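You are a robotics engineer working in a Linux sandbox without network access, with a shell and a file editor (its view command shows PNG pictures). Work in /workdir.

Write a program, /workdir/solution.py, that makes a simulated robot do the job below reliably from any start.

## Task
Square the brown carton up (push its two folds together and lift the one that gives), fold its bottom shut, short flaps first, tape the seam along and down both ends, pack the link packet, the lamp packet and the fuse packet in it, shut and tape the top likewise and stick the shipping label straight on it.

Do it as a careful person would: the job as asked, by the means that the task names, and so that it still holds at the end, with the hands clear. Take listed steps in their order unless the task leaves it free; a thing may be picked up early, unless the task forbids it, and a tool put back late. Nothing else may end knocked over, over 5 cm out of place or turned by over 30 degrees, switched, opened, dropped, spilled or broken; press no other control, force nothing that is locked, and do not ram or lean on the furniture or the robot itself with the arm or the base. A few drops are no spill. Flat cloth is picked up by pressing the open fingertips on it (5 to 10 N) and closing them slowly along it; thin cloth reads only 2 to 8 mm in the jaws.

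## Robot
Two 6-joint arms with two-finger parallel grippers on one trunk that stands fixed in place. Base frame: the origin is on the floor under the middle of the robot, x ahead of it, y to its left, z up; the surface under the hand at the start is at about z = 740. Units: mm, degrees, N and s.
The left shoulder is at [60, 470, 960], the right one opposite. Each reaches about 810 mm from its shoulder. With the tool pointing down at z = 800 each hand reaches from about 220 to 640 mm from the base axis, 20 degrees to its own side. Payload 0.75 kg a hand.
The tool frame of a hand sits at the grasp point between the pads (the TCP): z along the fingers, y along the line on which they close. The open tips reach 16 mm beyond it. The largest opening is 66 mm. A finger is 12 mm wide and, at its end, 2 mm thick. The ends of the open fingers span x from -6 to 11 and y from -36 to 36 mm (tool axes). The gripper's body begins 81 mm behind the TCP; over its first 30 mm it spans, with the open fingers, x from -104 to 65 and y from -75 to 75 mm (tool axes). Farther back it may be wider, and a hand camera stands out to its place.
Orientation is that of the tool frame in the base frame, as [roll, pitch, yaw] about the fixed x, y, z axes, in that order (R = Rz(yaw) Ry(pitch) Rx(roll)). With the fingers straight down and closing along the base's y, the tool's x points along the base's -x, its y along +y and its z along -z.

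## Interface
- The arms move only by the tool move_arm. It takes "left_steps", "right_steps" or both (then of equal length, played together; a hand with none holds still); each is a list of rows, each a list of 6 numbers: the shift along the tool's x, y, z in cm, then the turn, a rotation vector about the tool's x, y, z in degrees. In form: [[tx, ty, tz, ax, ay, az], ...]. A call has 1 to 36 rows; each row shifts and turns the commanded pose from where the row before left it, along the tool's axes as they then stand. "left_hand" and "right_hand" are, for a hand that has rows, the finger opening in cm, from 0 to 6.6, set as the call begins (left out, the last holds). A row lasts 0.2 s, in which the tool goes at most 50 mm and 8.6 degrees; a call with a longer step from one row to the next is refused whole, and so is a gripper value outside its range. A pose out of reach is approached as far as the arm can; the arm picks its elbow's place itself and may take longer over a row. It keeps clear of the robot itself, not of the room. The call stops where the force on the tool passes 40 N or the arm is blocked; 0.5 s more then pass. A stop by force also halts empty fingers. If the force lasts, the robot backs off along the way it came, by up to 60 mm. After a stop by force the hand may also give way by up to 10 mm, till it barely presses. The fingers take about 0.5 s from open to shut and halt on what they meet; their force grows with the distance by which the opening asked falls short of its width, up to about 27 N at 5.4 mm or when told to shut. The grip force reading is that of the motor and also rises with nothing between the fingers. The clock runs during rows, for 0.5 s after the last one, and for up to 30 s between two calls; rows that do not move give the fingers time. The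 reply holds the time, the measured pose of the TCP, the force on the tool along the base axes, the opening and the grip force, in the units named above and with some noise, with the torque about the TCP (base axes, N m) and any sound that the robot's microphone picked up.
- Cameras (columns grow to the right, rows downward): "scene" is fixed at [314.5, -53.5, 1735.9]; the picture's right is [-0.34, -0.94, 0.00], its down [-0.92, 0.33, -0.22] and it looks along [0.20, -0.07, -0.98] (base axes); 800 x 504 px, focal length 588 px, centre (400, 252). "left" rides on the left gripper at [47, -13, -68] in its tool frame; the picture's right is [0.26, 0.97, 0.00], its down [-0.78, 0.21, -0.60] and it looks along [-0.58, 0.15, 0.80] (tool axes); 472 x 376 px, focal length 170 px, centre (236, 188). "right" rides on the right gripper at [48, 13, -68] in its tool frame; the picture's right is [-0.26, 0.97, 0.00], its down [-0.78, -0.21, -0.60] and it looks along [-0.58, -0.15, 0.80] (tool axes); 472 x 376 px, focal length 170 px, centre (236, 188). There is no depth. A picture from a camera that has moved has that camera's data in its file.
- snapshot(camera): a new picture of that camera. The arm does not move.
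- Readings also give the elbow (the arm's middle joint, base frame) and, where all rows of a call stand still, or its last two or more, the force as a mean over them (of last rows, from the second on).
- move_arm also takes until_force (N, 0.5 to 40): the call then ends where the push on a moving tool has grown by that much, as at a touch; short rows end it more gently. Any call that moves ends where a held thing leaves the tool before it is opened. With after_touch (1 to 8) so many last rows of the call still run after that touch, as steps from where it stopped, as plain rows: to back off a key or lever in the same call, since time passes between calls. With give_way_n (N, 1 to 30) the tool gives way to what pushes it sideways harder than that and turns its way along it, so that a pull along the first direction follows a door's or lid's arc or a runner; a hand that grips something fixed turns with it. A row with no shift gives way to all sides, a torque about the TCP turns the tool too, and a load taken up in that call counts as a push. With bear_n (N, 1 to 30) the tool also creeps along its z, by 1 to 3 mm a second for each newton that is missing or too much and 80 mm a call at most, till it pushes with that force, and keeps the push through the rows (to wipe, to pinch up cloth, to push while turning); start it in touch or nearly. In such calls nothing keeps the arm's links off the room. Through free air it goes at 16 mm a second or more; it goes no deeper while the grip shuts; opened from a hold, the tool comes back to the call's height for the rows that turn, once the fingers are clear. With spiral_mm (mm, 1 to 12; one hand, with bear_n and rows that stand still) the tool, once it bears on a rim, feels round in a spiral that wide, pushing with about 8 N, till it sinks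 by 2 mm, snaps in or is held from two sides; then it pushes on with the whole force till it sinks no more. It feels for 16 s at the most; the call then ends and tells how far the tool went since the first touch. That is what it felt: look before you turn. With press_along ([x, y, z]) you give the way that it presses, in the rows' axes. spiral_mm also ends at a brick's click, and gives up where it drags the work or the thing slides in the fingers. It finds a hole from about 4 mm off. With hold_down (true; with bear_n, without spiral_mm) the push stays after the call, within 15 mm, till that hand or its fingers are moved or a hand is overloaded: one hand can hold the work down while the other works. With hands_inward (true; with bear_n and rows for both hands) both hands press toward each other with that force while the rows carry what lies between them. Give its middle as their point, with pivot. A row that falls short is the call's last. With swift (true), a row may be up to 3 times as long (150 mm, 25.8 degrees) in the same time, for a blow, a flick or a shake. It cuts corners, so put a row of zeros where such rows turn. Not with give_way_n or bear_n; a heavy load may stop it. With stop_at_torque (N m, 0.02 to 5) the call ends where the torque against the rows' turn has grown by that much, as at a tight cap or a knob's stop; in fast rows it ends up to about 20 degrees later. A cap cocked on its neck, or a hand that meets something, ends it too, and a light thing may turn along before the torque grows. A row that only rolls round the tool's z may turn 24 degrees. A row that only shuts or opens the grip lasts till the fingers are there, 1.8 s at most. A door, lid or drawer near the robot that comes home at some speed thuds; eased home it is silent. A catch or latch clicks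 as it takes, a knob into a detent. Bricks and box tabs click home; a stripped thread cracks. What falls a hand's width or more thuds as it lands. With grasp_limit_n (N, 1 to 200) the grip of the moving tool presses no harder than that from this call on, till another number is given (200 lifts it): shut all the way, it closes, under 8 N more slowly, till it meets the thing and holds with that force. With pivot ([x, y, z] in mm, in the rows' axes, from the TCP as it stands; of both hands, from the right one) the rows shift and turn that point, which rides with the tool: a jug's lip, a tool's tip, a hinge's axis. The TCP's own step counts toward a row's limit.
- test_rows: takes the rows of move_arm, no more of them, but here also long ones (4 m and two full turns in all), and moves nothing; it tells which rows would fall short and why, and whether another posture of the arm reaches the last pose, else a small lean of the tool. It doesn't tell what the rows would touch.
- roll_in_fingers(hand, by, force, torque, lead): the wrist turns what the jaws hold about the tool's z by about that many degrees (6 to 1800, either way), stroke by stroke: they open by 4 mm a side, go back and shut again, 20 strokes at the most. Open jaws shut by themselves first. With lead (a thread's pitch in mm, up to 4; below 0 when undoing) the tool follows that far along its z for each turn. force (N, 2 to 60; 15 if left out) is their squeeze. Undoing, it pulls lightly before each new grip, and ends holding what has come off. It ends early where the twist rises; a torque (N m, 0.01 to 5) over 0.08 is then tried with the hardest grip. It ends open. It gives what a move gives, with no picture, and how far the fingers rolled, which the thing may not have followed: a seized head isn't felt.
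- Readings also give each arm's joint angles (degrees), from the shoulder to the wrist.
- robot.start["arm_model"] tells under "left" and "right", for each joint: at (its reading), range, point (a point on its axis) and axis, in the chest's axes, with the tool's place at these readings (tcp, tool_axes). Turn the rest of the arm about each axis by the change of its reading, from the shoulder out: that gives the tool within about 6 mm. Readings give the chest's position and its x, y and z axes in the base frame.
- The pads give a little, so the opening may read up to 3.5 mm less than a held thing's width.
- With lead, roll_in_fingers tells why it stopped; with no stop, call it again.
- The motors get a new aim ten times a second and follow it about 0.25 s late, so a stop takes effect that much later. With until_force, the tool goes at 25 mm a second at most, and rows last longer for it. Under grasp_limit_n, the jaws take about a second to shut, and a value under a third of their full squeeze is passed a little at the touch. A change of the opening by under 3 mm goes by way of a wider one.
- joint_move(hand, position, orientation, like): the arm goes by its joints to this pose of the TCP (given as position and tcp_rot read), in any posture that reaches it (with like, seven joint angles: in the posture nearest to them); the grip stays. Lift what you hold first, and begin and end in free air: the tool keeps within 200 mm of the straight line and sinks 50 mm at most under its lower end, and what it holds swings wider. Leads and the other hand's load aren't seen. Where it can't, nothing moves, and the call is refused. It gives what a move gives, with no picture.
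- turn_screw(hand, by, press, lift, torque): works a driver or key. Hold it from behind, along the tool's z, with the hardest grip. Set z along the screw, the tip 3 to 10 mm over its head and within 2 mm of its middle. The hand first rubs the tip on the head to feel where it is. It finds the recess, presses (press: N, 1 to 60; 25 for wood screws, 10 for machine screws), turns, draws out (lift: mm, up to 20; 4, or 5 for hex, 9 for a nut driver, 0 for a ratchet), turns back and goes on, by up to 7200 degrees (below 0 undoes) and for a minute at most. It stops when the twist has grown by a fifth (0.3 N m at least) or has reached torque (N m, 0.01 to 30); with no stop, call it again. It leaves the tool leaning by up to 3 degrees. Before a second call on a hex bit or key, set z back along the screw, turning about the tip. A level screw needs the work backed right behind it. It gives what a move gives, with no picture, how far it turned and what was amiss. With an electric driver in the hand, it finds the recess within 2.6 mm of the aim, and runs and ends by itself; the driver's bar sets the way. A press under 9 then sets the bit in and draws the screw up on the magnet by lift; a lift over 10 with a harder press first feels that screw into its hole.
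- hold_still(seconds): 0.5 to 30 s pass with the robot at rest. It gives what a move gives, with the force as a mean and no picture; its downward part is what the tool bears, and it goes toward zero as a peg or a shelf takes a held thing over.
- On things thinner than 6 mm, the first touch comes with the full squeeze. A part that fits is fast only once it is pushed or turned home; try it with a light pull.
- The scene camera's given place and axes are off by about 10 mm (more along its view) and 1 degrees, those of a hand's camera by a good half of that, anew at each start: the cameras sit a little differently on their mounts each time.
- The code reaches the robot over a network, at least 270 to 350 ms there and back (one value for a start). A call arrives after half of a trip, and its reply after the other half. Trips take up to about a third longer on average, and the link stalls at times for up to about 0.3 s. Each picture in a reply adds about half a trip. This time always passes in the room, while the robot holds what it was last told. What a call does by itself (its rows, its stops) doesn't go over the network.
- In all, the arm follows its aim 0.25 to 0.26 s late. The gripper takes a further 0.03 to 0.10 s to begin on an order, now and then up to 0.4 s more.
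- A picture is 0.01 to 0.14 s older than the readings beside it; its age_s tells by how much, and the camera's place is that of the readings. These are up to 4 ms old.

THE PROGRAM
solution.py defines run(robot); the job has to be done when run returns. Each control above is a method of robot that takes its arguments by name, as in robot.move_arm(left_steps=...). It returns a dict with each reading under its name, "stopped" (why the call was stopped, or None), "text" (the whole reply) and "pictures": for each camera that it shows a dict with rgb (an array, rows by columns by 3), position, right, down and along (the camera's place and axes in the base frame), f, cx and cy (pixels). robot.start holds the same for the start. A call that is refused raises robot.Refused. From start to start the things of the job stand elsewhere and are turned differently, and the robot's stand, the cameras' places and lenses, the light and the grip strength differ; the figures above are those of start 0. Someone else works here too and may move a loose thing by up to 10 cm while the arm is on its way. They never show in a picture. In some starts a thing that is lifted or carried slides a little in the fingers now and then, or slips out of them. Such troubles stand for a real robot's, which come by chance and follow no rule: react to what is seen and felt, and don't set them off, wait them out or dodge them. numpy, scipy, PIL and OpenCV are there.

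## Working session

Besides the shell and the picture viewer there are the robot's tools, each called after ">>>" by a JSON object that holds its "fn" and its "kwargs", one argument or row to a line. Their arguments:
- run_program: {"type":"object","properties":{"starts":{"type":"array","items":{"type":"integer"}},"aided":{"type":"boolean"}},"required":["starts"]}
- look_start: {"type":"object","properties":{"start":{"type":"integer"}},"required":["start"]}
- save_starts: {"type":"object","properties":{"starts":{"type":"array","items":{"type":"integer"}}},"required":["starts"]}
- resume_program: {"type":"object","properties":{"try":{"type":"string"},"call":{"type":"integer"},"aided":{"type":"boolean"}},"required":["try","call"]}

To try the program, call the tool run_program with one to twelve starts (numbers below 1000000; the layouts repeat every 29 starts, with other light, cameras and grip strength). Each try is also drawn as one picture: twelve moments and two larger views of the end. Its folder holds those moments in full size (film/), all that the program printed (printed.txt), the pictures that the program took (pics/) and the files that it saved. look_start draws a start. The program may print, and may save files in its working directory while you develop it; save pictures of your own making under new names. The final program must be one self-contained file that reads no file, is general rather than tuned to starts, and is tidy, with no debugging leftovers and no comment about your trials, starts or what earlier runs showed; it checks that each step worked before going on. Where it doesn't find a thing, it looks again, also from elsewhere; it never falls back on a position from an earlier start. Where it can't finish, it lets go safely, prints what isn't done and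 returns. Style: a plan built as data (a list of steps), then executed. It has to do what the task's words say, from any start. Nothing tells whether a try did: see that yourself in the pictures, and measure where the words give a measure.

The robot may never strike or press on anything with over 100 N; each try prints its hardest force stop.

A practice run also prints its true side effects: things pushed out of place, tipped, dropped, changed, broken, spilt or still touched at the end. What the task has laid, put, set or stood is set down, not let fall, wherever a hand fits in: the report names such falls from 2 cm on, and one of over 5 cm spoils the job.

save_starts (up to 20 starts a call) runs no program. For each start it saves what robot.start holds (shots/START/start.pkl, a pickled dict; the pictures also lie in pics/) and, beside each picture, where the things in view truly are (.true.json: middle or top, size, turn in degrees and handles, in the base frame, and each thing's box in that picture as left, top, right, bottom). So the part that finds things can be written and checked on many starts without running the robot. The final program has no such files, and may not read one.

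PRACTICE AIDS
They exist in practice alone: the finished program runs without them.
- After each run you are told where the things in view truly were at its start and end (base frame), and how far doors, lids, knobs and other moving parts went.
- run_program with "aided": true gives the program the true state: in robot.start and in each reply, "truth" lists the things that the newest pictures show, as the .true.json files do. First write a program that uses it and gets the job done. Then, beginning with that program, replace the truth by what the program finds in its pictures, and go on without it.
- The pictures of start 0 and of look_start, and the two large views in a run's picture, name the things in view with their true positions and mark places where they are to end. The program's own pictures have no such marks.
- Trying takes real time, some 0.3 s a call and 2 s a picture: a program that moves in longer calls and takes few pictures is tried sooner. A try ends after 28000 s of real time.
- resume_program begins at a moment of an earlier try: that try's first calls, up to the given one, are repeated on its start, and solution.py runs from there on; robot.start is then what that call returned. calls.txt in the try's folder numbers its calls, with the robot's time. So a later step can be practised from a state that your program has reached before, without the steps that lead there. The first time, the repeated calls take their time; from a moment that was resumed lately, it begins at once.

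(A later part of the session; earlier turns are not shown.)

```bash
cd /workdir && cat src/a_geometry.py src/b_arms.py
```

```text
import collections
import contextlib
import functools
import itertools
import re

import cv2
import numpy as np
from scipy.spatial import ConvexHull
from scipy.spatial.transform import Rotation

HANDS = ("left", "right")
TABLE = 740.0
X, Y, Z = np.eye(3)


# ---------------------------------------------------------------- geometry

def unit(v):
    v = np.asarray(v, float)
    return v / np.maximum(np.linalg.norm(v, axis=-1, keepdims=True), 1e-12)


def spin(degrees):
    """Rotation matrix of a rotation vector given in degrees."""
    return cv2.Rodrigues(np.radians(np.asarray(degrees, float)))[0]


def spin_of(R):
    return Rotation.from_matrix(R[:3, :3]).as_rotvec(degrees=True)


def pose(p=(0, 0, 0), R=np.eye(3)):
    T = np.eye(4)
    T[:3, :3], T[:3, 3] = R, p
    return T


def inv(T):
    return pose(-T[:3, :3].T @ T[:3, 3], T[:3, :3].T)


def at(T, points):
    return np.asarray(points, float) @ T[:3, :3].T + T[:3, 3]


def about(point, degrees):
    """The turn by a rotation vector about an axis through a point."""
    R = spin(degrees)
    return pose(np.asarray(point, float) - R @ point, R)


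def on_table(x, y, yaw, z=0.0):
    return pose((x, y, TABLE + z), spin(Z * yaw))


def shifted(T, by):
    return pose(by) @ T


def heading(v):
    return float(np.degrees(np.arctan2(v[1], v[0])))


def wrap(angle, period=360.0):
    return (angle + period / 2) % period - period / 2


def aim(z, x=None, y=None):
    """Axes with the given z, and with x or y as near to the hint as may be."""
    z = unit(z)
    if x is None:
        x = np.cross(y, z)
    x = unit(x - z * np.dot(x, z))
    return np.column_stack([x, np.cross(z, x), z])


def blend(A, B, s):
    turn = spin_of(A[:3, :3].T @ B[:3, :3])
    return pose(A[:3, 3] + s * (B[:3, 3] - A[:3, 3]), A[:3, :3] @ spin(s * turn))


def gap(A, B):
    """Distance and angle between two poses."""
    return np.linalg.norm(A[:3, 3] - B[:3, 3]), np.linalg.norm(spin_of(A[:3, :3].T @ B[:3, :3]))


class Solid:
    """A convex body: its corners, face planes and edges."""

    def __init__(self, points):
        hull = ConvexHull(np.asarray(points, float))
        self.points = hull.points[hull.vertices]
        self.planes, face = np.unique(hull.equations.round(5) + 0.0, axis=0, return_inverse=True)
        face = face.ravel()
        edges, sides = [], []
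        for i, (corners, neighbours) in enumerate(zip(hull.simplices, hull.neighbors)):
            for k, j in enumerate(neighbours):
                if i < j and face[i] != face[j]:
                    edges.append(hull.points[np.delete(corners, k)])
                    sides.append((face[i], face[j]))
        self.edges, self.sides = np.array(edges), np.array(sides)
        self.skin = np.vstack([np.linspace(a, b, int(np.linalg.norm(b - a) / 16) + 2) for a, b in edges])

    def depth(self, points):
        """About how far points lie outside the body; below zero inside."""
        return (points @ self.planes[:, :3].T + self.planes[:, 3]).max(-1)

    def hit(self, eye, rays):
        """How far along each ray the body is met; infinite where it is missed."""
        slope = rays @ self.planes[:, :3].T
        slope[abs(slope) < 1e-9] = 1e-9
        t = -(self.planes[:, :3] @ eye + self.planes[:, 3]) / slope
        enter = np.where(slope < 0, t, 0).max(-1)
        leave = np.where(slope > 0, t, np.inf).min(-1)
        return np.where(enter < leave, enter, np.inf)

    def outline(self, eye):
        facing = self.planes[:, :3] @ eye + self.planes[:, 3] > 0
        return self.edges[facing[self.sides[:, 0]] != facing[self.sides[:, 1]]]


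def block(xs, ys, zs):
    return Solid(list(itertools.product(xs, ys, zs)))


def disc(x, y, radius, zs, n=24):
    turns = np.arange(n) * 2 * np.pi / n
    return Solid([(x + radius * np.cos(a), y + radius * np.sin(a), z) for a in turns for z in zs])


def placed(solids, T):
    return [(solid, T) for solid in solids]


def skin(parts):
    return np.vstack([at(T, solid.skin) for solid, T in parts])


def clearance(parts, others):
    """About how far the edges of some (solid, pose) parts keep from the others."""
    points = skin(parts)
    return min((solid.depth(at(inv(T), points)).min() for solid, T in others), default=np.inf)


def cast(parts, eye, rays):
    """Distance to the nearest of the parts along each ray; infinite where none is met."""
    return np.min([solid.hit(at(inv(T), eye), rays @ T[:3, :3]) for solid, T in parts], 0)


# ---------------------------------------------------------------- arms

class Trouble(Exception):
    """A step did not work."""


JOINTS = [0, 1, 3, 4, 5, 6]
FRICTION = np.array([0.08, 0.65, 0.35, 0.2, 0.2, 0.15])       # degrees that a moving joint trails
LINK_LOADS = ((1, 0.8, (12, 0, 207)), (2, 0.79, (0, 0, 106)), (3, 0.42, (0, 0, 51)),
              (4, 0.42, (0, 0, 47)), (5, 0.6, (-8, 0, -110)))
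SAG = np.array([0, 0.11, 0.13, 0.7, 0.2, 3.0])                 # degrees for each N m of own weight
GIVE = np.array([0.78, 0.13, 0.15, 0.7, 0.4, 3.0])             # degrees for each N m from outside
DOWN = aim(-Z, x=-X)
PARK = {"left": pose((330, 380, 1020), DOWN), "right": pose((330, -560, 1020), DOWN)}
UPRIGHT = np.array([0, 0, 0, 0, 60, 0])
STRIDE = np.array([4.5, 4.5, 6, 13, 11, 16])                   # degrees in a row through free air
OTHER = {"left": "right", "right": "left"}
HEEL, TOE = np.array([10.0, 0.0, 15.0]), np.array([0.0, 0.0, 15.0])   # the tips' two corners
TIP = np.array([5.0, 0.0, 16.0])                               # middle of the fingertips, tool axes
HAND_SOLIDS = [block((-22, 30), (-75, 75), (-112, -81)), block((-30, 30), (-30, 30), (-225, -110)),
               block((-130, -62), (-32, 32), (-165, -105)), block((36, 62), (-26, 26), (-95, -64))]
LINK_SOLIDS = {1: block((-30, 85), (-45, 45), (60, 330)), 2: block((-30, 30), (-45, 45), (-30, 200)),
               3: block((-35, 35), (-40, 40), (0, 120))}
BEAM = block((-200, 160), (-600, 600), (400, 860))             # the robot's own body
# The table, the beam, and the back of the table, where the leaflet leans.
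FURNITURE = [block((0, 1200), (-1200, 1200), (400, TABLE)), BEAM,
             Solid([(x, y, z) for x, z in ((665, TABLE), (1200, TABLE), (790, 1080), (1200, 1080)) for y in (-560, 20)])]


@functools.cache
def fingers(opening):
    corners = [(0, -1, 15), (10, -1, 15), (0, 1, 15), (10, 1, 15), (-22, 4, -55), (26, 4, -55),
               (-22, 24, -55), (26, 28, -55), (-20, 4, -81), (20, 4, -81), (-20, 22, -81), (20, 22, -81)]
    return [Solid([(x, side * (opening / 2 + y), z) for x, y, z in corners]) for side in (1, -1)]


def open_hand(tool, opening=66):
    return placed(fingers(opening) + HAND_SOLIDS, tool)


def finger_end(opening, side):
    """The wedge that a finger's end shows to the cameras."""
    corners = [(0.35, -0.9, 13.7), (9.9, -0.9, 13.7), (0.35, 0.6, 13.7), (9.9, 0.6, 13.7),
               (-11.4, 2.25, -20), (16.6, 2.25, -20), (-11.4, 10, -20), (16.6, 15.5, -20)]
    return Solid([(x, side * (opening / 2 + y), z) for x, y, z in corners])


def tilted(tilt, toward, yaw=None):
    """Tool axes: fingers down, turned by yaw, then leant so that they point toward a heading.

    Without a yaw, the camera ends up under the hand.
    """
    return spin(spin(Z * toward) @ -Y * tilt) @ spin(Z * (toward if yaw is None else yaw)) @ DOWN


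def tips_at(point, R, spot=TIP):
    """The tool pose that puts the fingertips, or another spot of the tool, at a place."""
    return pose(np.asarray(point, float) - R @ spot, R)


def raised(tool, height):
    """The same pose with the fingertips at a height over the table."""
    return shifted(tool, Z * (TABLE + height - at(tool, TIP)[2]))


def by_hand(moments):
    """Turn a list of {hand: value} into {hand: list of values}."""
    return {name: [moment[name] for moment in moments] for name in moments[0]}


def past_straight(rows):
    """Rows of both arms' joints, changed so that a wrist passes its straight pose in one row of its own."""
    rows[1:-1, :, 4] = np.copysign(np.maximum(abs(rows[1:-1, :, 4]), 11.5), rows[1:-1, :, 4])
    passed = [rows[0]]
    for before, after in zip(rows, rows[1:]):
        crossing = (before * after < 0) & (np.arange(6) == 4)
        passed += [np.where(crossing, after, before)] * bool(crossing.any()) + [after]
    return np.array(passed)


class Arm:
    """One arm: its kinematics, what its readings are off by, and what it was last told."""

    def __init__(self, name, start):
        model = start["arm_model"][name]
        points = np.array(model["point"])
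        upper = points[3] - points[1]
        self.name = name
        self.sign = np.sign(model["axis"][0][2])
        self.shoulder = points[1] + np.round(start["chest position"])
        self.upper = np.linalg.norm(upper)
        self.fore = np.linalg.norm(points[5] - points[3])
        self.hand = np.linalg.norm(model["tcp"] - points[5])
        ahead = spin(Z * self.sign * model["at"][0]) @ X
        self.crook = np.degrees(np.arctan2(upper @ ahead, upper[2])) - model["at"][1]
        self.limits = np.array(model["range"])[JOINTS]
        self.axes = np.array([Z * self.sign, Y, Y, Z * self.sign, Y, Z * self.sign])
        self.links = np.array([self.shoulder, 0 * Z, spin(Y * self.crook) @ Z * self.upper,
                               Z * (self.fore - 100), Z * 100, Z * self.hand])
        self.base, self.offset = np.eye(4), np.zeros(6)
        self.habits = np.column_stack([FRICTION, -np.ones(6), np.zeros(6)])
        self.doubt = np.tile(np.diag([0.15, 0.3, 0.2]) ** 2, (6, 1, 1))
        self.spot, self.held, self.way_out = TIP, [], []
        self.read(start)
        self.slacken()
        picture = start["pictures"][name]
        self.given_mount = inv(self.told) @ camera_pose(picture)
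        self.mount = self.given_mount

    def read(self, reply):
        turn = Rotation.from_euler("xyz", reply[self.name + "_tcp_rot"], degrees=True)
        tool = pose(reply[self.name + "_position"], turn.as_matrix())
        coarse = np.array(reply[self.name + "_joint angles"])[JOINTS]
        self.q = self.refine(tool, coarse)
        self.opening = reply[self.name + "_gripper_width"]
        self.force = np.array(reply[self.name + "_ft_force"])

    def frames(self, q):
        T, frames = np.eye(4), []
        for link, axis, angle in zip(self.links, self.axes, q):
            T = T @ pose(link, spin(axis * angle))
            frames.append(T)
        return frames

    def jacobian(self, q):
        """Tool shift in mm and turn in degrees for one degree of each joint."""
        frames = self.frames(q)
        axes = np.array([F[:3, :3] @ a for F, a in zip(frames, self.axes)])
        levers = np.array([frames[-1][:3, 3] - F[:3, 3] for F in frames])
        return np.vstack([np.radians(np.cross(axes, levers)).T, axes.T])

    def refine(self, tool, q):
        """Joint readings near q that give this tool reading."""
        for _ in range(3):
            now, J = self.frames(q)[-1], self.jacobian(q)
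            miss = np.r_[tool[:3, 3] - now[:3, 3], spin_of(tool[:3, :3] @ now[:3, :3].T)]
            q = q + np.linalg.solve(J.T @ J + 0.3 * np.eye(6), J.T @ miss)
        return q

    def place(self, q):
        """Where the tool truly is at these joint readings."""
        return self.base @ self.frames(q + self.offset)[-1]

    @property
    def now(self):
        return self.place(self.q)

    @property
    def aimed(self):
        return self.place(self.goal)

    def postures(self, tool):
        """All joint readings, elbow up, that truly put the tool there."""
        T = inv(self.base) @ tool
        wrist = T[:3, 3] - self.hand * T[:3, 2] - self.shoulder
        bend = (wrist @ wrist - self.upper ** 2 - self.fore ** 2) / (2 * self.upper * self.fore)
        if abs(bend) > 1:
            return []
        bend = np.arccos(bend)
        lift = np.arctan2(np.hypot(*wrist[:2]), wrist[2]) - np.arctan2(
            self.fore * np.sin(bend), self.upper + self.fore * np.cos(bend))
        lift, bend, swing = np.degrees(lift), np.degrees(bend), heading(wrist)
        R = (spin(Z * swing) @ spin(Y * (lift + bend))).T @ T[:3, :3]
        found = []
        for way in (1, -1):
            roll, pitch = heading(way * R[:, 2]), way * np.degrees(np.arccos(np.clip(R[2, 2], -1, 1)))
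            twist = heading(((spin(Z * roll) @ spin(Y * pitch)).T @ R)[:, 0])
            q = np.array([swing * self.sign, lift - self.crook, bend + self.crook,
                          roll * self.sign, pitch, twist * self.sign]) - self.offset
            if (q > self.limits[:, 0] + 2).all() and (q < self.limits[:, 1] - 2).all() and q[2] > 20:
                found.append(q)
        return found

    def solve(self, tool, near):
        found = self.postures(tool)
        if not found:
            raise Trouble(f"the {self.name} hand cannot reach {tool[:3, 3].round()}")
        return min(found, key=lambda q: abs(q - near).sum())

    def onward(self, q, tool, most=60):
        """The next joint readings on a way."""
        then = self.solve(tool, q)
        if abs(then - q).max() > most:
            raise Trouble(f"the {self.name} wrist would have to flip")
        return then

    def effort(self, q):
        """How unhandy a posture is: far from the present one, twisted, or near a joint's limit."""
        return abs(q - self.goal).sum() + 3 * abs(q[3]) + 40 * max(0, abs(q).max() - 145)

    def entry(self, way):
        """The handiest posture at the first pose from which the others can be reached in turn, or None."""
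        if not all(self.postures(tool) for tool in way):
            return None
        for first in sorted(self.postures(way[0]), key=self.effort):
            with contextlib.suppress(Trouble):
                q = first
                for start, end in zip(way, way[1:]):
                    rows = int(np.max(np.divide(gap(start, end), (30, 6)))) + 1
                    for row in range(rows):
                        q = self.onward(q, blend(start, end, (row + 1) / rows), 35)
                return first
        return None

    def parts(self, q):
        """The solids of the fingers, the hand, the links and what is held."""
        frames = [self.base @ F for F in self.frames(q + self.offset)]
        return (placed(fingers(round(self.opening)) + HAND_SOLIDS, frames[-1])
                + [(solid, frames[link]) for link, solid in LINK_SOLIDS.items()]
                + [(solid, frames[-1] @ T) for solid, T in self.held])

    def room_on(self, way, others):
        """How far the arm keeps from the others at the poses of a way; minus infinity if it cannot go it."""
        q = self.entry(way)
        return -np.inf if q is None else min(clearance(self.parts(self.solve(tool, q)), others) for tool in way)

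    def sag(self, q):
        frames, torque = self.frames(q), np.zeros(6)
        for link, mass, centre in LINK_LOADS:
            point = at(frames[link], centre)
            for j, F in enumerate(frames[:link + 1]):
                lever, axis = point - F[:3, 3], F[:3, :3] @ self.axes[j]
                torque[j] += 0.00981 * mass * (lever[0] * axis[1] - lever[1] * axis[0])
        return SAG * torque

    def traits(self):
        """What keeps each joint from its command: friction, weight and a bias. habits are their gains."""
        return np.column_stack([self.lean, self.sag(self.goal), np.ones(6)])

    def learn(self):
        """Refit the habits to where a move through free air has ended."""
        traits = self.traits()
        spread = np.einsum("jik,jk->ji", self.doubt, traits)
        gain = spread / ((spread * traits).sum(1, keepdims=True) + 0.35 ** 2)
        self.habits = self.habits + gain * np.clip(self.goal - self.q, -1.2, 1.2)[:, None]
        self.doubt = self.doubt - gain[:, :, None] * spread[:, None, :]

    def give(self, q, force, spot):
        """How much further the joints must be sent for a spot of the tool to bear a force."""
        J, lever = self.jacobian(q), self.frames(q)[-1][:3, :3] @ spot
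        return GIVE * (np.degrees(J[:3].T @ force) + J[3:].T @ np.cross(lever, force)) / 1000

    def order(self, q):
        """The pose to command, clear of the beam, so that the soft joints arrive at q and push as they should."""
        bent = self.give(q, self.push, self.spot)
        step = q + bent - self.goal - self.bent
        self.anchored &= abs(q - self.goal).max() < 0.01
        self.lean = np.clip(np.where(abs(step) < 1e-3, 0.7, 1.0) * self.lean + step / 0.25, -1, 1) * (not self.anchored)
        self.goal, self.bent = q, bent
        told = self.frames(q + (self.habits * self.traits()).sum(1) + bent + self.trim)[-1]
        return shifted(told, (X + Z) * max(0, 4 - clearance(placed(HAND_SOLIDS, told), [(BEAM, np.eye(4))])))

    def anchor(self):
        """Aim at where the hand now rests, so that it pushes just as it is told till it is sent elsewhere."""
        if self.postures(self.now):
            self.goal, self.trim, self.anchored = self.q.copy(), np.zeros(6), True

    def slacken(self):
        """At the start and after a stop, the command is only about where the arm stands."""
        self.goal, self.told = self.q.copy(), self.frames(self.q)[-1]
        self.lean, self.trim, self.bent = np.zeros((3, 6))
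        self.push, self.known, self.anchored = np.zeros(3), False, False


class Body:
    """Both arms, moved by true tool poses."""

    def __init__(self, robot):
        self.robot = robot
        self.arms = {name: Arm(name, robot.start) for name in HANDS}
        self.left, self.right = self.arms["left"], self.arms["right"]

    def take(self, reply):
        for arm in self.arms.values():
            arm.read(reply)
        return reply["stopped"] or next((line for line in reply["text"].splitlines() if "out of reach" in line), None)

    def wait(self, seconds=0.5):
        self.take(self.robot.hold_still(seconds=seconds))

    def hop(self, name, q):
        """Go a short way by the robot's own joint move: it passes a straight wrist, and the command is then known."""
        arm = self.arms[name]
        told = arm.order(q)
        turn = Rotation.from_matrix(told[:3, :3]).as_euler("xyz", degrees=True)
        with contextlib.suppress(self.robot.Refused):
            stopped = self.take(self.robot.joint_move(hand=name, position=told[:3, 3].tolist(),
                                                      orientation=turn.tolist(), like=np.insert(q, 2, 0).tolist()))
            arm.told, arm.known = told, True
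            if stopped:
                self.give_up(HANDS, stopped)

    def give_up(self, names, stopped):
        for name in names:
            self.arms[name].slacken()
        raise Trouble(f"a move was stopped: {stopped}")

    def obstacles(self):
        """What the arms have to keep clear of, as (solid, pose) parts."""
        return placed(FURNITURE, np.eye(4))

    def routes(self, goals):
        """Ways by the joints to the goals, as rows: the straight one first, then higher and wider ones."""
        ends = {name: (self.arms[name].goal, q) for name, q in goals.items()}
        rise = np.array([0, -9, 0, 0, 0, 0])
        steps = sorted(itertools.product(range(4), repeat=2), key=sum)
        for wide, (first, last) in itertools.product((False, True), steps):
            stops = []
            for name, (start, end) in ends.items():
                rest = self.arms[name].solve(PARK[name], UPRIGHT)[:3]
                stops.append([start, start + first * rise, *[np.r_[rest, q[3:]] for q in (start, end) if wide],
                              end + last * rise, end])
            stops = np.swapaxes(stops, 0, 1)
            rows = [np.linspace(a, b, int(np.ceil(np.linalg.norm((b - a) / STRIDE, axis=1).max())) + 1)[1:]
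                    for a, b in zip(stops, stops[1:])]
            yield dict(zip(goals, np.swapaxes(past_straight(np.vstack([stops[:1], *rows])), 0, 1)))

    def room(self, route, obstacles):
        """By how much a route keeps farther from everything than it has to."""
        kept = []
        for row in zip(*route.values()):
            parts = {name: arm.parts(dict(zip(route, row)).get(name, arm.goal)) for name, arm in self.arms.items()}
            kept.append([clearance(parts[name], obstacles + parts[OTHER[name]]) for name in route])
        kept = np.array(kept)
        away = 3 * np.arange(len(kept))[:, None] - 4
        return (kept - np.minimum(np.minimum(kept[0] + away, kept[-1] + away[::-1]), 22)).min()

    def follow(self, route, **options):
        """Play a route's rows, with a hop wherever a wrist is about straight."""
        straight = {name: rows[:-1, 4] * rows[1:, 4] < 60 for name, rows in route.items()}
        cuts = np.flatnonzero(np.any(list(straight.values()), 0)) + 1
        for start, end in zip([0, *cuts], [*cuts, None]):
            self.play({name: [(q, np.zeros(3)) for q in rows[start:end]] for name, rows in route.items()}, **options)
            for name in route:
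                if end and straight[name][end - 1]:
                    self.hop(name, route[name][end])

    def swing(self, goals, **options):
        """Go through free air by the joints, round what is in the way."""
        obstacles, best = self.obstacles(), (-np.inf, None)
        for route in self.routes(goals):
            best = max(best, (self.room(route, obstacles), route), key=lambda tried: tried[0])
            if best[0] >= 0:
                break
        if best[0] < -14:
            raise Trouble(f"there is no free way for the {' and '.join(goals)} hand")
        for arm in map(self.arms.get, goals):
            arm.trim, arm.push = np.zeros(6), np.zeros(3)
            if not arm.known:
                self.hop(arm.name, arm.goal)
        self.follow({name: np.array([*rows[:-1], 0.3 * rows[-2:][0] + 0.7 * rows[-1], rows[-1]])
                     for name, rows in best[1].items()}, **options)
        for arm in map(self.arms.get, goals):
            if abs(arm.q - arm.goal).max() > 20:
                arm.slacken()
                raise Trouble(f"the {arm.name} arm has taken another posture")
            if not arm.held:
                arm.learn()

    def park(self, *names):
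        goals = {name: self.arms[name].solve(PARK[name], UPRIGHT) for name in names or HANDS}
        goals = {name: q for name, q in goals.items() if abs(q - self.arms[name].goal).max() > 1}
        if goals:
            self.swing(goals)

    def reach(self, left=None, right=None, **options):
        """Swing to the first of a hand's poses, in a posture in which it can go on through the others."""
        goals = {name: self.arms[name].entry(np.reshape(way, (-1, 4, 4)))
                 for name, way in zip(HANDS, (left, right)) if way is not None}
        for name, q in goals.items():
            if q is None:
                raise Trouble(f"the {name} hand cannot reach all that it has to")
        self.swing(goals, **options)

    def move(self, left=None, right=None, push=None, speed=140.0, turn=28.0, rest=0, **options):
        """Move along straight lines through tool poses; both hands keep in step.

        push gives, for a hand, the force that it is to bear with: one, or one for each pose.
        """
        ways = {}
        for name, way in zip(HANDS, (left, right)):
            arm = self.arms[name]
            if way is not None or name in (push or {}):
                poses = np.reshape(arm.aimed if way is None else way, (-1, 4, 4))
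                forces = np.reshape((push or {}).get(name, arm.push), (-1, 3))
                ways[name] = [(arm.aimed, arm.push)] + [(poses[:k + 1][-1], forces[:k + 1][-1])
                                                        for k in range(max(len(poses), len(forces)))]
        legs = max(map(len, ways.values()))
        ways = {name: way + way[-1:] * (legs - len(way)) for name, way in ways.items()}
        track = {name: [(self.arms[name].goal, None)] for name in ways}
        for i in range(1, legs):
            spans = [(*gap(way[i - 1][0], way[i][0]), np.linalg.norm(way[i][1] - way[i - 1][1]))
                     for way in ways.values()]
            rows = max(1, int(np.ceil(np.max(np.divide(spans, (speed, turn, 15))) / 0.2 - 1e-6)))
            for name, way in ways.items():
                (start, first), (end, last) = way[i - 1:i + 1]
                for share in np.arange(1, rows + 1) / rows:
                    q = self.arms[name].onward(track[name][-1][0], blend(start, end, share))
                    track[name].append((q, first + share * (last - first)))
        self.play({name: goals[1:] + goals[-1:] * rest for name, goals in track.items()}, **options)

    def play(self, track, carrying=False, **options):
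        """Send joint goals with their pushes, one for each row.

        The move goes on after a row that falls just a little short and, unless it is carrying, after losing hold.
        Any other stop also resets the command of a hand that stands still.
        """
        done, count = 0, len(next(iter(track.values())))
        for _ in range(count + 3):
            part, rows, told = range(done, min(count, done + 36)), {}, {}
            for name, goals in track.items():
                arm, steps = self.arms[name], []
                for i in part:
                    q, arm.push = goals[i]
                    told[name, i] = arm.order(q)
                    step, arm.told = inv(arm.told) @ told[name, i], told[name, i]
                    steps.append(np.r_[step[:3, 3] / 10, spin_of(step)])
                rows[name + "_steps"] = np.array(steps)
            longest = max((np.linalg.norm(r.reshape(-1, 2, 3), axis=2) / (4.95, 8.5)).max() for r in rows.values())
            extra = {"swift": True} if longest > 1 else {}
            stopped = self.take(self.robot.move_arm(**{k: r.tolist() for k, r in rows.items()}, **options, **extra))
            done = part.stop
            if stopped:
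                row, short = re.search(r"row (\d+)", stopped), re.search(r"short by ([\d.]+) mm and ([\d.]+)", stopped)
                if not short:
                    track = {name: track.get(name, [(arm.goal, arm.push)] * count) for name, arm in self.arms.items()}
                if not (float(short[1]) + 3 * float(short[2]) < 14 if short else "left the tool" in stopped and not carrying):
                    break
                done = min(part.start + int(row[1]), done) if row else done
                for arm in map(self.arms.get, track):
                    arm.told, arm.known = told[arm.name, done - 1] if short else arm.frames(arm.q)[-1], False
                done -= not short
            if done == count:
                return
        self.give_up(track, stopped)

    def stay(self, names, rows=1, **options):
        self.play({name: [(self.arms[name].goal, self.arms[name].push)] * rows for name in names}, **options)

    def grip(self, rows=3, limit=None, **openings):
        """Set finger openings, in mm."""
        options = {name + "_hand": min(width, 66) / 10 for name, width in openings.items()}
        if limit:
            options["grasp_limit_n"] = limit
        self.stay(openings, rows, **options)

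    def settle(self, *names, within=2.2, tries=2):
        """Trim the commands of hands in free air till they stand where they were sent."""
        for _ in range(tries):
            late = [self.arms[n] for n in names
                    if np.max(np.divide(gap(self.arms[n].now, self.arms[n].aimed), (1, 0.5))) > within]
            if not late:
                return
            for arm in late:
                miss = arm.goal - arm.q
                arm.trim = arm.trim + 0.8 * miss
                arm.lean = np.where(abs(miss) > 0.1, np.sign(miss), arm.lean) / 0.7
            self.stay([arm.name for arm in late])

    def make_up(self, name, most=8):
        """Trim the command of a hand that bears down by what its force reading lacks."""
        arm = self.arms[name]
        arm.trim = arm.trim + arm.give(arm.goal, Z * np.clip((arm.push + arm.force)[2], -most, most), arm.spot)
        self.stay([name])

    def withdraw(self, *names):
        """Stop pushing, leave by the way out if there is one, then draw back and up as far as the hands can go."""
        self.move(push={name: np.zeros(3) for name in names})
        for name in names:
            arm = self.arms[name]
            way_out, arm.way_out = arm.way_out, []
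            if len(way_out) and all(map(arm.postures, way_out)):
                self.move(**{name: way_out}, speed=50)
            back = arm.aimed @ pose(-30 * Z)
            for way in ([back, shifted(back, 60 * Z)], [back], [shifted(arm.aimed, 25 * Z)]):
                with contextlib.suppress(Trouble):
                    self.move(**{name: way}, speed=80)
                    break
```

```bash
cd /workdir && cat src/d_things.py src/f_bench.py src/z_job.py dev/stub.py
```

```text
# ---------------------------------------------------------------- the things

LONG, WIDE, CARD, FLAP = 200.0, 140.0, 3.5, 71.5     # the carton's inner size, board and flaps
WALLS = (("front", LONG, 48.0), ("right", WIDE, 44.0), ("back", LONG, 48.0), ("left", WIDE, 44.0))
WALL_SOLIDS = [block((0, length), (-half, half), (-CARD, 0)) for _, length, half in WALLS]
FLAP_SOLIDS = {end: [block((3, length - 3), (0, end * FLAP), (-CARD, 0)) for _, length, _ in WALLS]
               for end in (-1, 1)}
FLAT_SKEW = 2.2
FLAT_SHAPE = [oblong((-170, 170), (-119, 119))]
PACKETS = {"link": (50.0, 110.0, 35.0), "lamp": (52.0, 85.0, 38.0), "fuse": (45.0, 85.0, 30.0)}
PACKET_SOLIDS = {name: block((-w / 2, w / 2), (-l / 2, l / 2), (0, h)) for name, (w, l, h) in PACKETS.items()}
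TABLE_SOLID = block((0, 1000), (-1000, 0), (-0.01, 0))
HOLLOW = block((-101, 101), (-44, 44), (-71, 71))
# The gun lies on its side plate: x toward its head, z up.
HANDLE = Solid([(x, -17 + a * y, 29 + b * z) for x in (-152, -27) for y, z in ((11, 12), (8, 15))
                for a, b in itertools.product((1, -1), repeat=2)])
TAPE_ROLL, ROLLER = disc(35, 5, 57, (6, 54)), disc(143, -51, 11, (6, 54), 12)
PLATE = Solid([(x, y, z) for z in (0, 5)
               for x, y in ((-42, 21), (69, 20), (149, -51), (144, -59), (0, -40), (-42, -30))])
GUN = [HANDLE, TAPE_ROLL, ROLLER, PLATE]
# The label on its feeder: x along the label, away from the end that stands out.
FEEDER_TOP = 75.0
LABEL, FEEDER = block((-50, 50), (-30, 30), (-0.3, 0.3)), block((-28, 92), (-60, 60), (-FEEDER_TOP, -0.5))


def carton_parts(T, skew=FLAT_SKEW, bottom=(0, 0, 0, 0), top=(0, 0, 0, 0)):
    """Walls, bottom flaps and top flaps. T lies on the front wall's outer face, y toward the top."""
    hinge, walls = T @ pose((-LONG / 2, 0, CARD)), []
    for (_, length, _), bend in zip(WALLS, (skew, 180 - skew) * 2):
        walls.append(hinge)
        hinge = hinge @ pose(X * length, spin(-Y * bend))
    parts = list(zip(WALL_SOLIDS, walls))
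    for end, angles in ((-1, bottom), (1, top)):
        parts += [(solid, wall @ pose(Y * end * half, spin(X * end * angle)))
                  for solid, wall, (_, _, half), angle in zip(FLAP_SOLIDS[end], walls, WALLS, angles)]
    return parts


# A carton's state: where its middle is, its yaw, its roll about its length, its skew, its flaps.
PLACE, ROLL, SKEW, FLAPS = slice(0, 3), 3, 4, {-1: slice(5, 9), 1: slice(9, 13)}


def carton_model(state):
    """The pose of the middle of a carton that rests on the table, and its parts."""
    skew = np.radians(state[SKEW])
    middle = on_table(*state[PLACE]) @ pose(R=spin(X * state[ROLL]))
    corner = pose((-WIDE / 2 * np.cos(skew), 0, -CARD - WIDE / 2 * np.sin(skew)))
    parts = carton_parts(middle @ corner, state[SKEW], state[FLAPS[-1]], state[FLAPS[1]])
    lift = pose(Z * (TABLE - min(at(T, solid.points)[:, 2].min() for solid, T in parts)))
    return lift @ middle, [(solid, lift @ T) for solid, T in parts]


def carton_shape(state):
    """The carton's parts with its hollow filled in when it stands, as that is too dark to see through."""
    middle, parts = carton_model(state)
    return parts + [(HOLLOW, middle)] * bool(abs(state[ROLL]) > 45)


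FLAT_PARTS = carton_parts(pose(-WIDE / 2 * X))


def flat_parts(place):
    T = on_table(*place)
    return [(solid, T @ part) for solid, part in FLAT_PARTS]


def flat_state(place):
    return np.r_[place, 0, FLAT_SKEW, np.zeros(8)]


def with_flaps(state, end, angle):
    """The state with one end's long flaps at an angle and its short ones folded in."""
    state = state.copy()
    state[FLAPS[end]] = angle, max(angle, 75), angle, max(angle, 75)
    return state


def resting(name, place):
    """A packet's pose. Its place may go on with how high it rests and its turns about its width and length."""
    x, y, yaw, lift, pitch, roll = np.r_[place, 0, 0, 0][:6]
    T = pose(R=spin(X * pitch) @ spin(Y * roll)) @ pose(-Z * PACKETS[name][2] / 2)
    return on_table(x, y, yaw, max(lift, 0) - at(T, PACKET_SOLIDS[name].points)[:, 2].min()) @ T


def lying_gun(place):
    """The gun's pose. Its place goes on with a roll of -90 or 90 if it stands on its tape and the end of its handle."""
    x, y, yaw, roll = np.r_[place, 0][:4]
    T = pose(R=spin(-Y * np.interp(roll, (-90, 0, 90), (20.5, 0, 7.3))) @ spin(X * roll)) @ pose(-29 * Z)
    return on_table(x, y, yaw, -min(at(T, solid.points)[:, 2].min() for solid in GUN)) @ T


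def parts_of(name, place):
    if name in PACKETS:
        return [(PACKET_SOLIDS[name], resting(name, place))]
    return placed(GUN, lying_gun(place)) if name == "gun" else placed([LABEL, FEEDER], on_table(*place, FEEDER_TOP))


def find_flat(views):
    return search(views, "card", 10, FLAT_SHAPE, np.arange(-175, 5, 5), ((200, 800), (-600, 300)))[0]


def find_packet(views, name):
    """How well a packet is seen, and where: flat on the table or, failing that, tumbled or on top of something."""
    def guesses(*turns):
        width, length, height = np.ptp(skin(build((0, 0, 0, 0, *turns))), axis=0)
        shape = [oblong((-width / 2, width / 2), (-length / 2, length / 2))]
        return search(views, name, height, shape, np.arange(-90, 90, 7.5), ((180, 760), (-420, 420)), "table card")[:2]

    def aligned(places, spread):
        places = [align(views, build, place, 2 * np.array(spread), name, "table card") for place in places]
        return best_fit(views, build, places, spread, name, None)

    build = functools.partial(parts_of, name)
    share, place = best_fit(views, build, guesses(0, 0), (10, 10, 6), name, None)
    if share < 0.8:
        share, place = aligned([place + turn * Z for turn in (0, 45, 90, 135)], (8, 8, 6))
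    if share < 0.7:
        tumbled = [np.r_[guess + turn * Z, 0, turns] for turns in ((0, 0), (0, 90), (90, 0))
                   for guess in guesses(*turns)[:1] for turn in (0, 60, 120)]
        odd = aligned(tumbled, (8, 8, 6, 8, 5, 5))
        if odd[0] > max(share + 0.15, 0.55):
            return odd
    return share, fit(views, build, place, (3, 3, 2), name, reaches=(3,))[1]


def find_gun(views):
    """How well the gun is seen, and where: on its plate or on its edge."""
    def build(place):
        return parts_of("gun", place)[:2]

    shape = [cv2.convexHull(np.float32(solid.points[:, :2]))[:, 0] for solid in GUN[:2]]
    guesses = search(views, "red tape", 48, shape, np.arange(-180, 180, 6), ((200, 800), (-780, -250)), "table card")
    share, place = best_fit(views, build, guesses[:2], (10, 10, 4), "red tape", None)
    guesses = [align(views, build, np.r_[place, roll], (20, 20, 10, 0), "red tape", "table card") for roll in (-90, 90)]
    on_edge = best_fit(views, build, guesses, (8, 8, 4, 0), "red tape", None)
    if on_edge[0] > share + 0.03:
        share, place = on_edge
    return 1.5 * share, place


def find_label(views):
    guesses = search(views, "white", FEEDER_TOP, [oblong((-50, 50), (-30, 30))], np.arange(-60, 61, 5),
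                     ((380, 760), (-100, 260)), "dark")
    share, place = best_fit(views, lambda p: parts_of("label", p)[:1], guesses, (10, 10, 4), "white", "dark")
    return 1.5 * share, fit(views, lambda p: parts_of("label", p)[:1], place, (10, 10, 4), "white", None)[1]


FINDERS = {"gun": find_gun, "label": find_label,
           **{name: functools.partial(find_packet, name=name) for name in PACKETS}}


# ---------------------------------------------------------------- the bench

SURVEY = {"left": ((430, 150, 920, 45, -135, -135), (440, 70, 940, 45, -60, -60), (400, -30, 900, 30, -60, -90),
                   (340, 210, 930, 45, -60, 135), (500, -30, 910, 45, -90, 90), (310, -100, 930, 30, -60, 45)),
          "right": ((460, -470, 970, 30, -105, 120), (330, -260, 920, 30, -15, 45), (420, -20, 920, 30, -30, 30),
                    (460, -370, 920, 30, 60, -105), (390, -40, 910, 15, 150, -45), (420, -200, 910, 30, 165, -90))}
# Places from which a hand's camera overlooks its side of the table.
LOOKOUTS = {"left": ((320, 190, 1010, 0, 0, 0), (400, 230, 1020, 10, -90, -70), (310, 20, 1060, 0, 0, -20)),
            "right": ((330, -480, 1000, 0, 0, 0), (440, -440, 1020, 15, 90, 80), (420, -640, 980, 0, 0, 60))}


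class Bench(Body):
    """The robot with its cameras, and what it knows of the things on the table."""

    def __init__(self, robot):
        super().__init__(robot)
        self.balance, self.places, self.taken = {}, {}, {}
        self.scene = self.table = self.carton = None
        self.surveys, self.creased = 0, set()

    def things(self, *but):
        """The solids of what lies on the table; the carton is taken as one lump."""
        parts = [part for name, place in self.places.items() if name not in but for part in parts_of(name, place)]
        if "carton" not in but:
            corners = np.vstack([at(T, solid.points) for solid, T in carton_model(self.carton)[1]])
            parts.append((Solid(corners), np.eye(4)))
        return parts

    def obstacles(self):
        if self.carton is None:
            return super().obstacles() + [(FURNITURE[0], pose(Z * 90))]
        return super().obstacles() + self.things()

    def let_go(self, hand, opening):
        self.grip(**{hand: opening})
        self.arms[hand].held = []
        self.taken.pop(hand, None)

    def look(self, name):
        view = View(name, self.robot.snapshot(camera=name)["pictures"][name], self.balance.get(name))
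        self.balance[name] = view.balance
        if name in HANDS:
            arm = self.arms[name]
            arm.q = view.q = arm.refine(view.given @ inv(arm.given_mount), arm.q)
            view.camera = arm.now @ arm.mount
        elif self.scene is not None:
            view.camera = self.scene
        if self.scene is not None:
            for arm in self.arms.values():
                unseen = [*HAND_SOLIDS, *LINK_SOLIDS.values()] * (arm.name == name)
                view.blockers += [part for part in arm.parts(arm.q) if part[0] not in unseen]
        return view

    def views(self, *names):
        return [self.look(name) for name in ("scene",) + names]

    def survey(self):
        """Look at the table from many places and calibrate arms and cameras on it."""
        self.scene = self.carton = None
        self.park()
        views = self.views(*HANDS)
        for name in HANDS:
            for stand in SURVEY[name]:
                tool = pose(stand[:3] + Z * 15 * self.surveys, tilted(*stand[3:]))
                self.swing({name: self.arms[name].solve(tool, UPRIGHT)})
                views.append(self.look(name))
            self.park(name)
        self.surveys += 1
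        places, shares = calibrate(self, views)
        if np.percentile(shares, 20) < 0.3 or np.median(shares) < 0.5:
            raise Trouble("the pictures of the flat carton do not agree")
        self.scene, self.table = views[0].camera, on_table(*places["table"])
        self.carton = flat_state(places["carton"])
        self.find(*FINDERS)

    def seek(self, hands, judge):
        """Judge pictures from where the hands are, then from elsewhere, till judge is content."""
        if judge(self.views(*hands)):
            return True
        free = [name for name in hands if not self.arms[name].held and not self.arms[name].push.any()]
        for stands in zip(*(LOOKOUTS[name] for name in free)):
            self.reach(**{name: pose(stand[:3], tilted(*stand[3:])) for name, stand in zip(free, stands)},
                       **{name + "_hand": 6.6 for name in free})
            if judge(self.views(*hands)):
                return True
        return False

    def find(self, *names, hands=HANDS):
        """Look where packets, gun or label are now; what is only poorly seen is looked at from elsewhere too."""
        best = dict.fromkeys(names, 0.0)

        def judge(views):
            for name in [name for name in names if best[name] < 0.6]:
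                share, place = FINDERS[name](views)
                if share > max(best[name], 0.4):
                    best[name], self.places[name] = share, place
            return min(best.values()) >= 0.6

        if not self.seek(hands, judge) and not all(best.values()):
            raise Trouble("cannot find the " + " or the ".join(name for name in names if not best[name]))

    def locate(self, *hands, skew=2.0, flaps=0.0, rolls=()):
        """Look where the carton is now and how it is bent; gives how far it is from where it was thought.

        skew and flaps tell how unsure those angles are; rolls are other ways in which it may stand.
        """
        before = self.carton
        spread = np.r_[14, 14, 4, 0, skew, np.zeros(8)]
        spread[FLAPS[self.upper_end]] = flaps = flaps * (self.upper_end in self.creased)

        def judge(views):
            guesses = [np.r_[before[PLACE], roll, before[SKEW:]] for roll in (before[ROLL], *rolls)]
            how = (spread, "card tape", "table grey")
            share, state = best_fit(views, carton_shape, guesses, *how)
            if share < 0.75:
                if flaps > 10:
                    guesses += [with_flaps(before, self.upper_end, angle) for angle in (15, 50, 90)]
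                guesses = [state] + [align(views, carton_shape, guess, *how) for guess in guesses if skew]
                guesses += [flat_state(find_flat(views))] * int(before[ROLL] == 0)
                share, state = best_fit(views, carton_shape, guesses, *how)
            if share > 0.35:
                state[SKEW + 1:] = np.minimum(state[SKEW + 1:], 90)
                self.carton = state if 7 < state[SKEW] < 168 else flat_state(state[PLACE])
            return share > 0.35

        if not self.seek(hands, judge):
            raise Trouble("cannot make out the carton")
        return np.linalg.norm((self.carton - before)[PLACE] * (1, 1, 2))

    @property
    def upper_end(self):
        """-1 while the carton's bottom is up, else 1."""
        return -1 if self.carton[ROLL] < 0 else 1

    @property
    def middle(self):
        return carton_model(self.carton)[0]

    @property
    def rim(self):
        """The middle of the upper long hinges' plane: x to the right along the seam, y away, z up."""
        return pose(self.middle[:3, 3] + 48 * Z, spin(Z * self.carton[2]))


# ---------------------------------------------------------------- the job

class Job(Packing, Taping, Labelling):
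    def __init__(self, robot):
        super().__init__(robot)
        self.stations, self.squeezes, self.labelled = {}, 0, False
        self.gun_home = None
        self.packed, self.roller, self.strips = [], np.eye(4), collections.Counter()

    def recover(self, for_good=False):
        """After a mishap: put down what is held and bring the hands clear. The label is kept for another try."""
        self.wait()
        for hand, arm in self.arms.items():
            name = self.taken.get(hand, [None])[0]
            if name == "gun" and arm.opening < 12 or name in PACKETS and not self.has_packet(hand):
                self.let_go(hand, arm.opening + 30)
            elif not name and self.carton is not None and arm.push[2] > HOLD[2] / 2:
                self.grip(**{hand: arm.opening + 20})
        if self.left.push[2] < HOLD[2] / 2 and self.creased:
            self.let_flaps_spring()
        self.withdraw(*HANDS)
        for hand, (name, place) in list(self.taken.items()):
            if name in PACKETS:
                self.set_packet(name, hand, place)
            elif name == "gun":
                self.put_gun_back()
            elif for_good:
                self.put_label_back()
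        self.park()


# A step's actions, each with its arguments, are begun again from the first one if any of them fails.
Step = collections.namedtuple("Step", "what actions tries", defaults=(4,))
SHUT_AND_TAPE = [(Job.fold_shorts,), (Job.fold_far,), (Job.fold_near,), (Job.take_gun,), (Job.lay_tape,),
                 (Job.put_gun_back,), (Job.check_tape,)]
PLAN = [
    Step("look the table over", [(Job.survey,), (Job.choose_stations,)]),
    Step("lay the packets aside", [(Job.make_room,)]),
    Step("square the carton up", [(Job.square,)], tries=6),
    Step("shut and tape its bottom", [(Job.stand, "taping", -90), *SHUT_AND_TAPE], tries=5),
    Step("turn it over", [(Job.stand, "packing", 90)]),
    *(Step(f"pack the {name} packet", [(Job.stand, "packing", 90), (Job.pack, name)]) for name in PACKETS),
    Step("shut and tape its top", [(Job.stand, "taping", 90), *SHUT_AND_TAPE], tries=5),
    Step("lay the label on", [(Job.lay_label,)]),
    Step("press the label on and see that it is straight", [(Job.press_label,), (Job.check_label,)], tries=2),
    Step("see that the tape gun lies where it was", [(Job.tidy_gun,)], tries=2),
    Step("bring the hands clear", [(Job.park,)]),
]


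def attempt(job, step):
    """Try a step till it has worked; gives whether it has."""
    mishaps = (Trouble, job.robot.Refused, ArithmeticError, LookupError, ValueError)
    for tried in range(1, step.tries + 1):
        try:
            for action, *arguments in step.actions:
                action(job, *arguments)
            return True
        except mishaps as error:
            print(f"Trying to {step.what}: {error}.")
        for _ in range(2):
            with contextlib.suppress(*mishaps):
                job.recover(for_good=tried == step.tries)
                break
    return False


def run(robot):
    job = Job(robot)
    for done, step in enumerate(PLAN):
        if not attempt(job, step):
            print("Not done: " + "; ".join(rest.what for rest in PLAN[done:]) + ".")
            return
    print("The carton is packed, taped and labelled.")
import sys; sys.path.insert(0,'/workdir/dev')
from lib import *
def gun_drops(b):
    steps(b,0,1)
    for k in range(5):
        try:
            b.take_gun()
            if k%2: b.move(right=tips_at((500,-500,TABLE+300),tilted(22,0)))
            b.grip(right=40); b.wait(1); b.leave_gun(); print('HOME',b.gun_home,b.places['gun']); b.tidy_gun(); print('NOW',b.places['gun'])
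        except Trouble as e: print('gun',e); b.recover()
    b.peel_label(); b.recover(True); b.find('label')
def run(robot):
    b=begin(robot)
    if START==38: gun_drops(b)
    else: steps(b)
```

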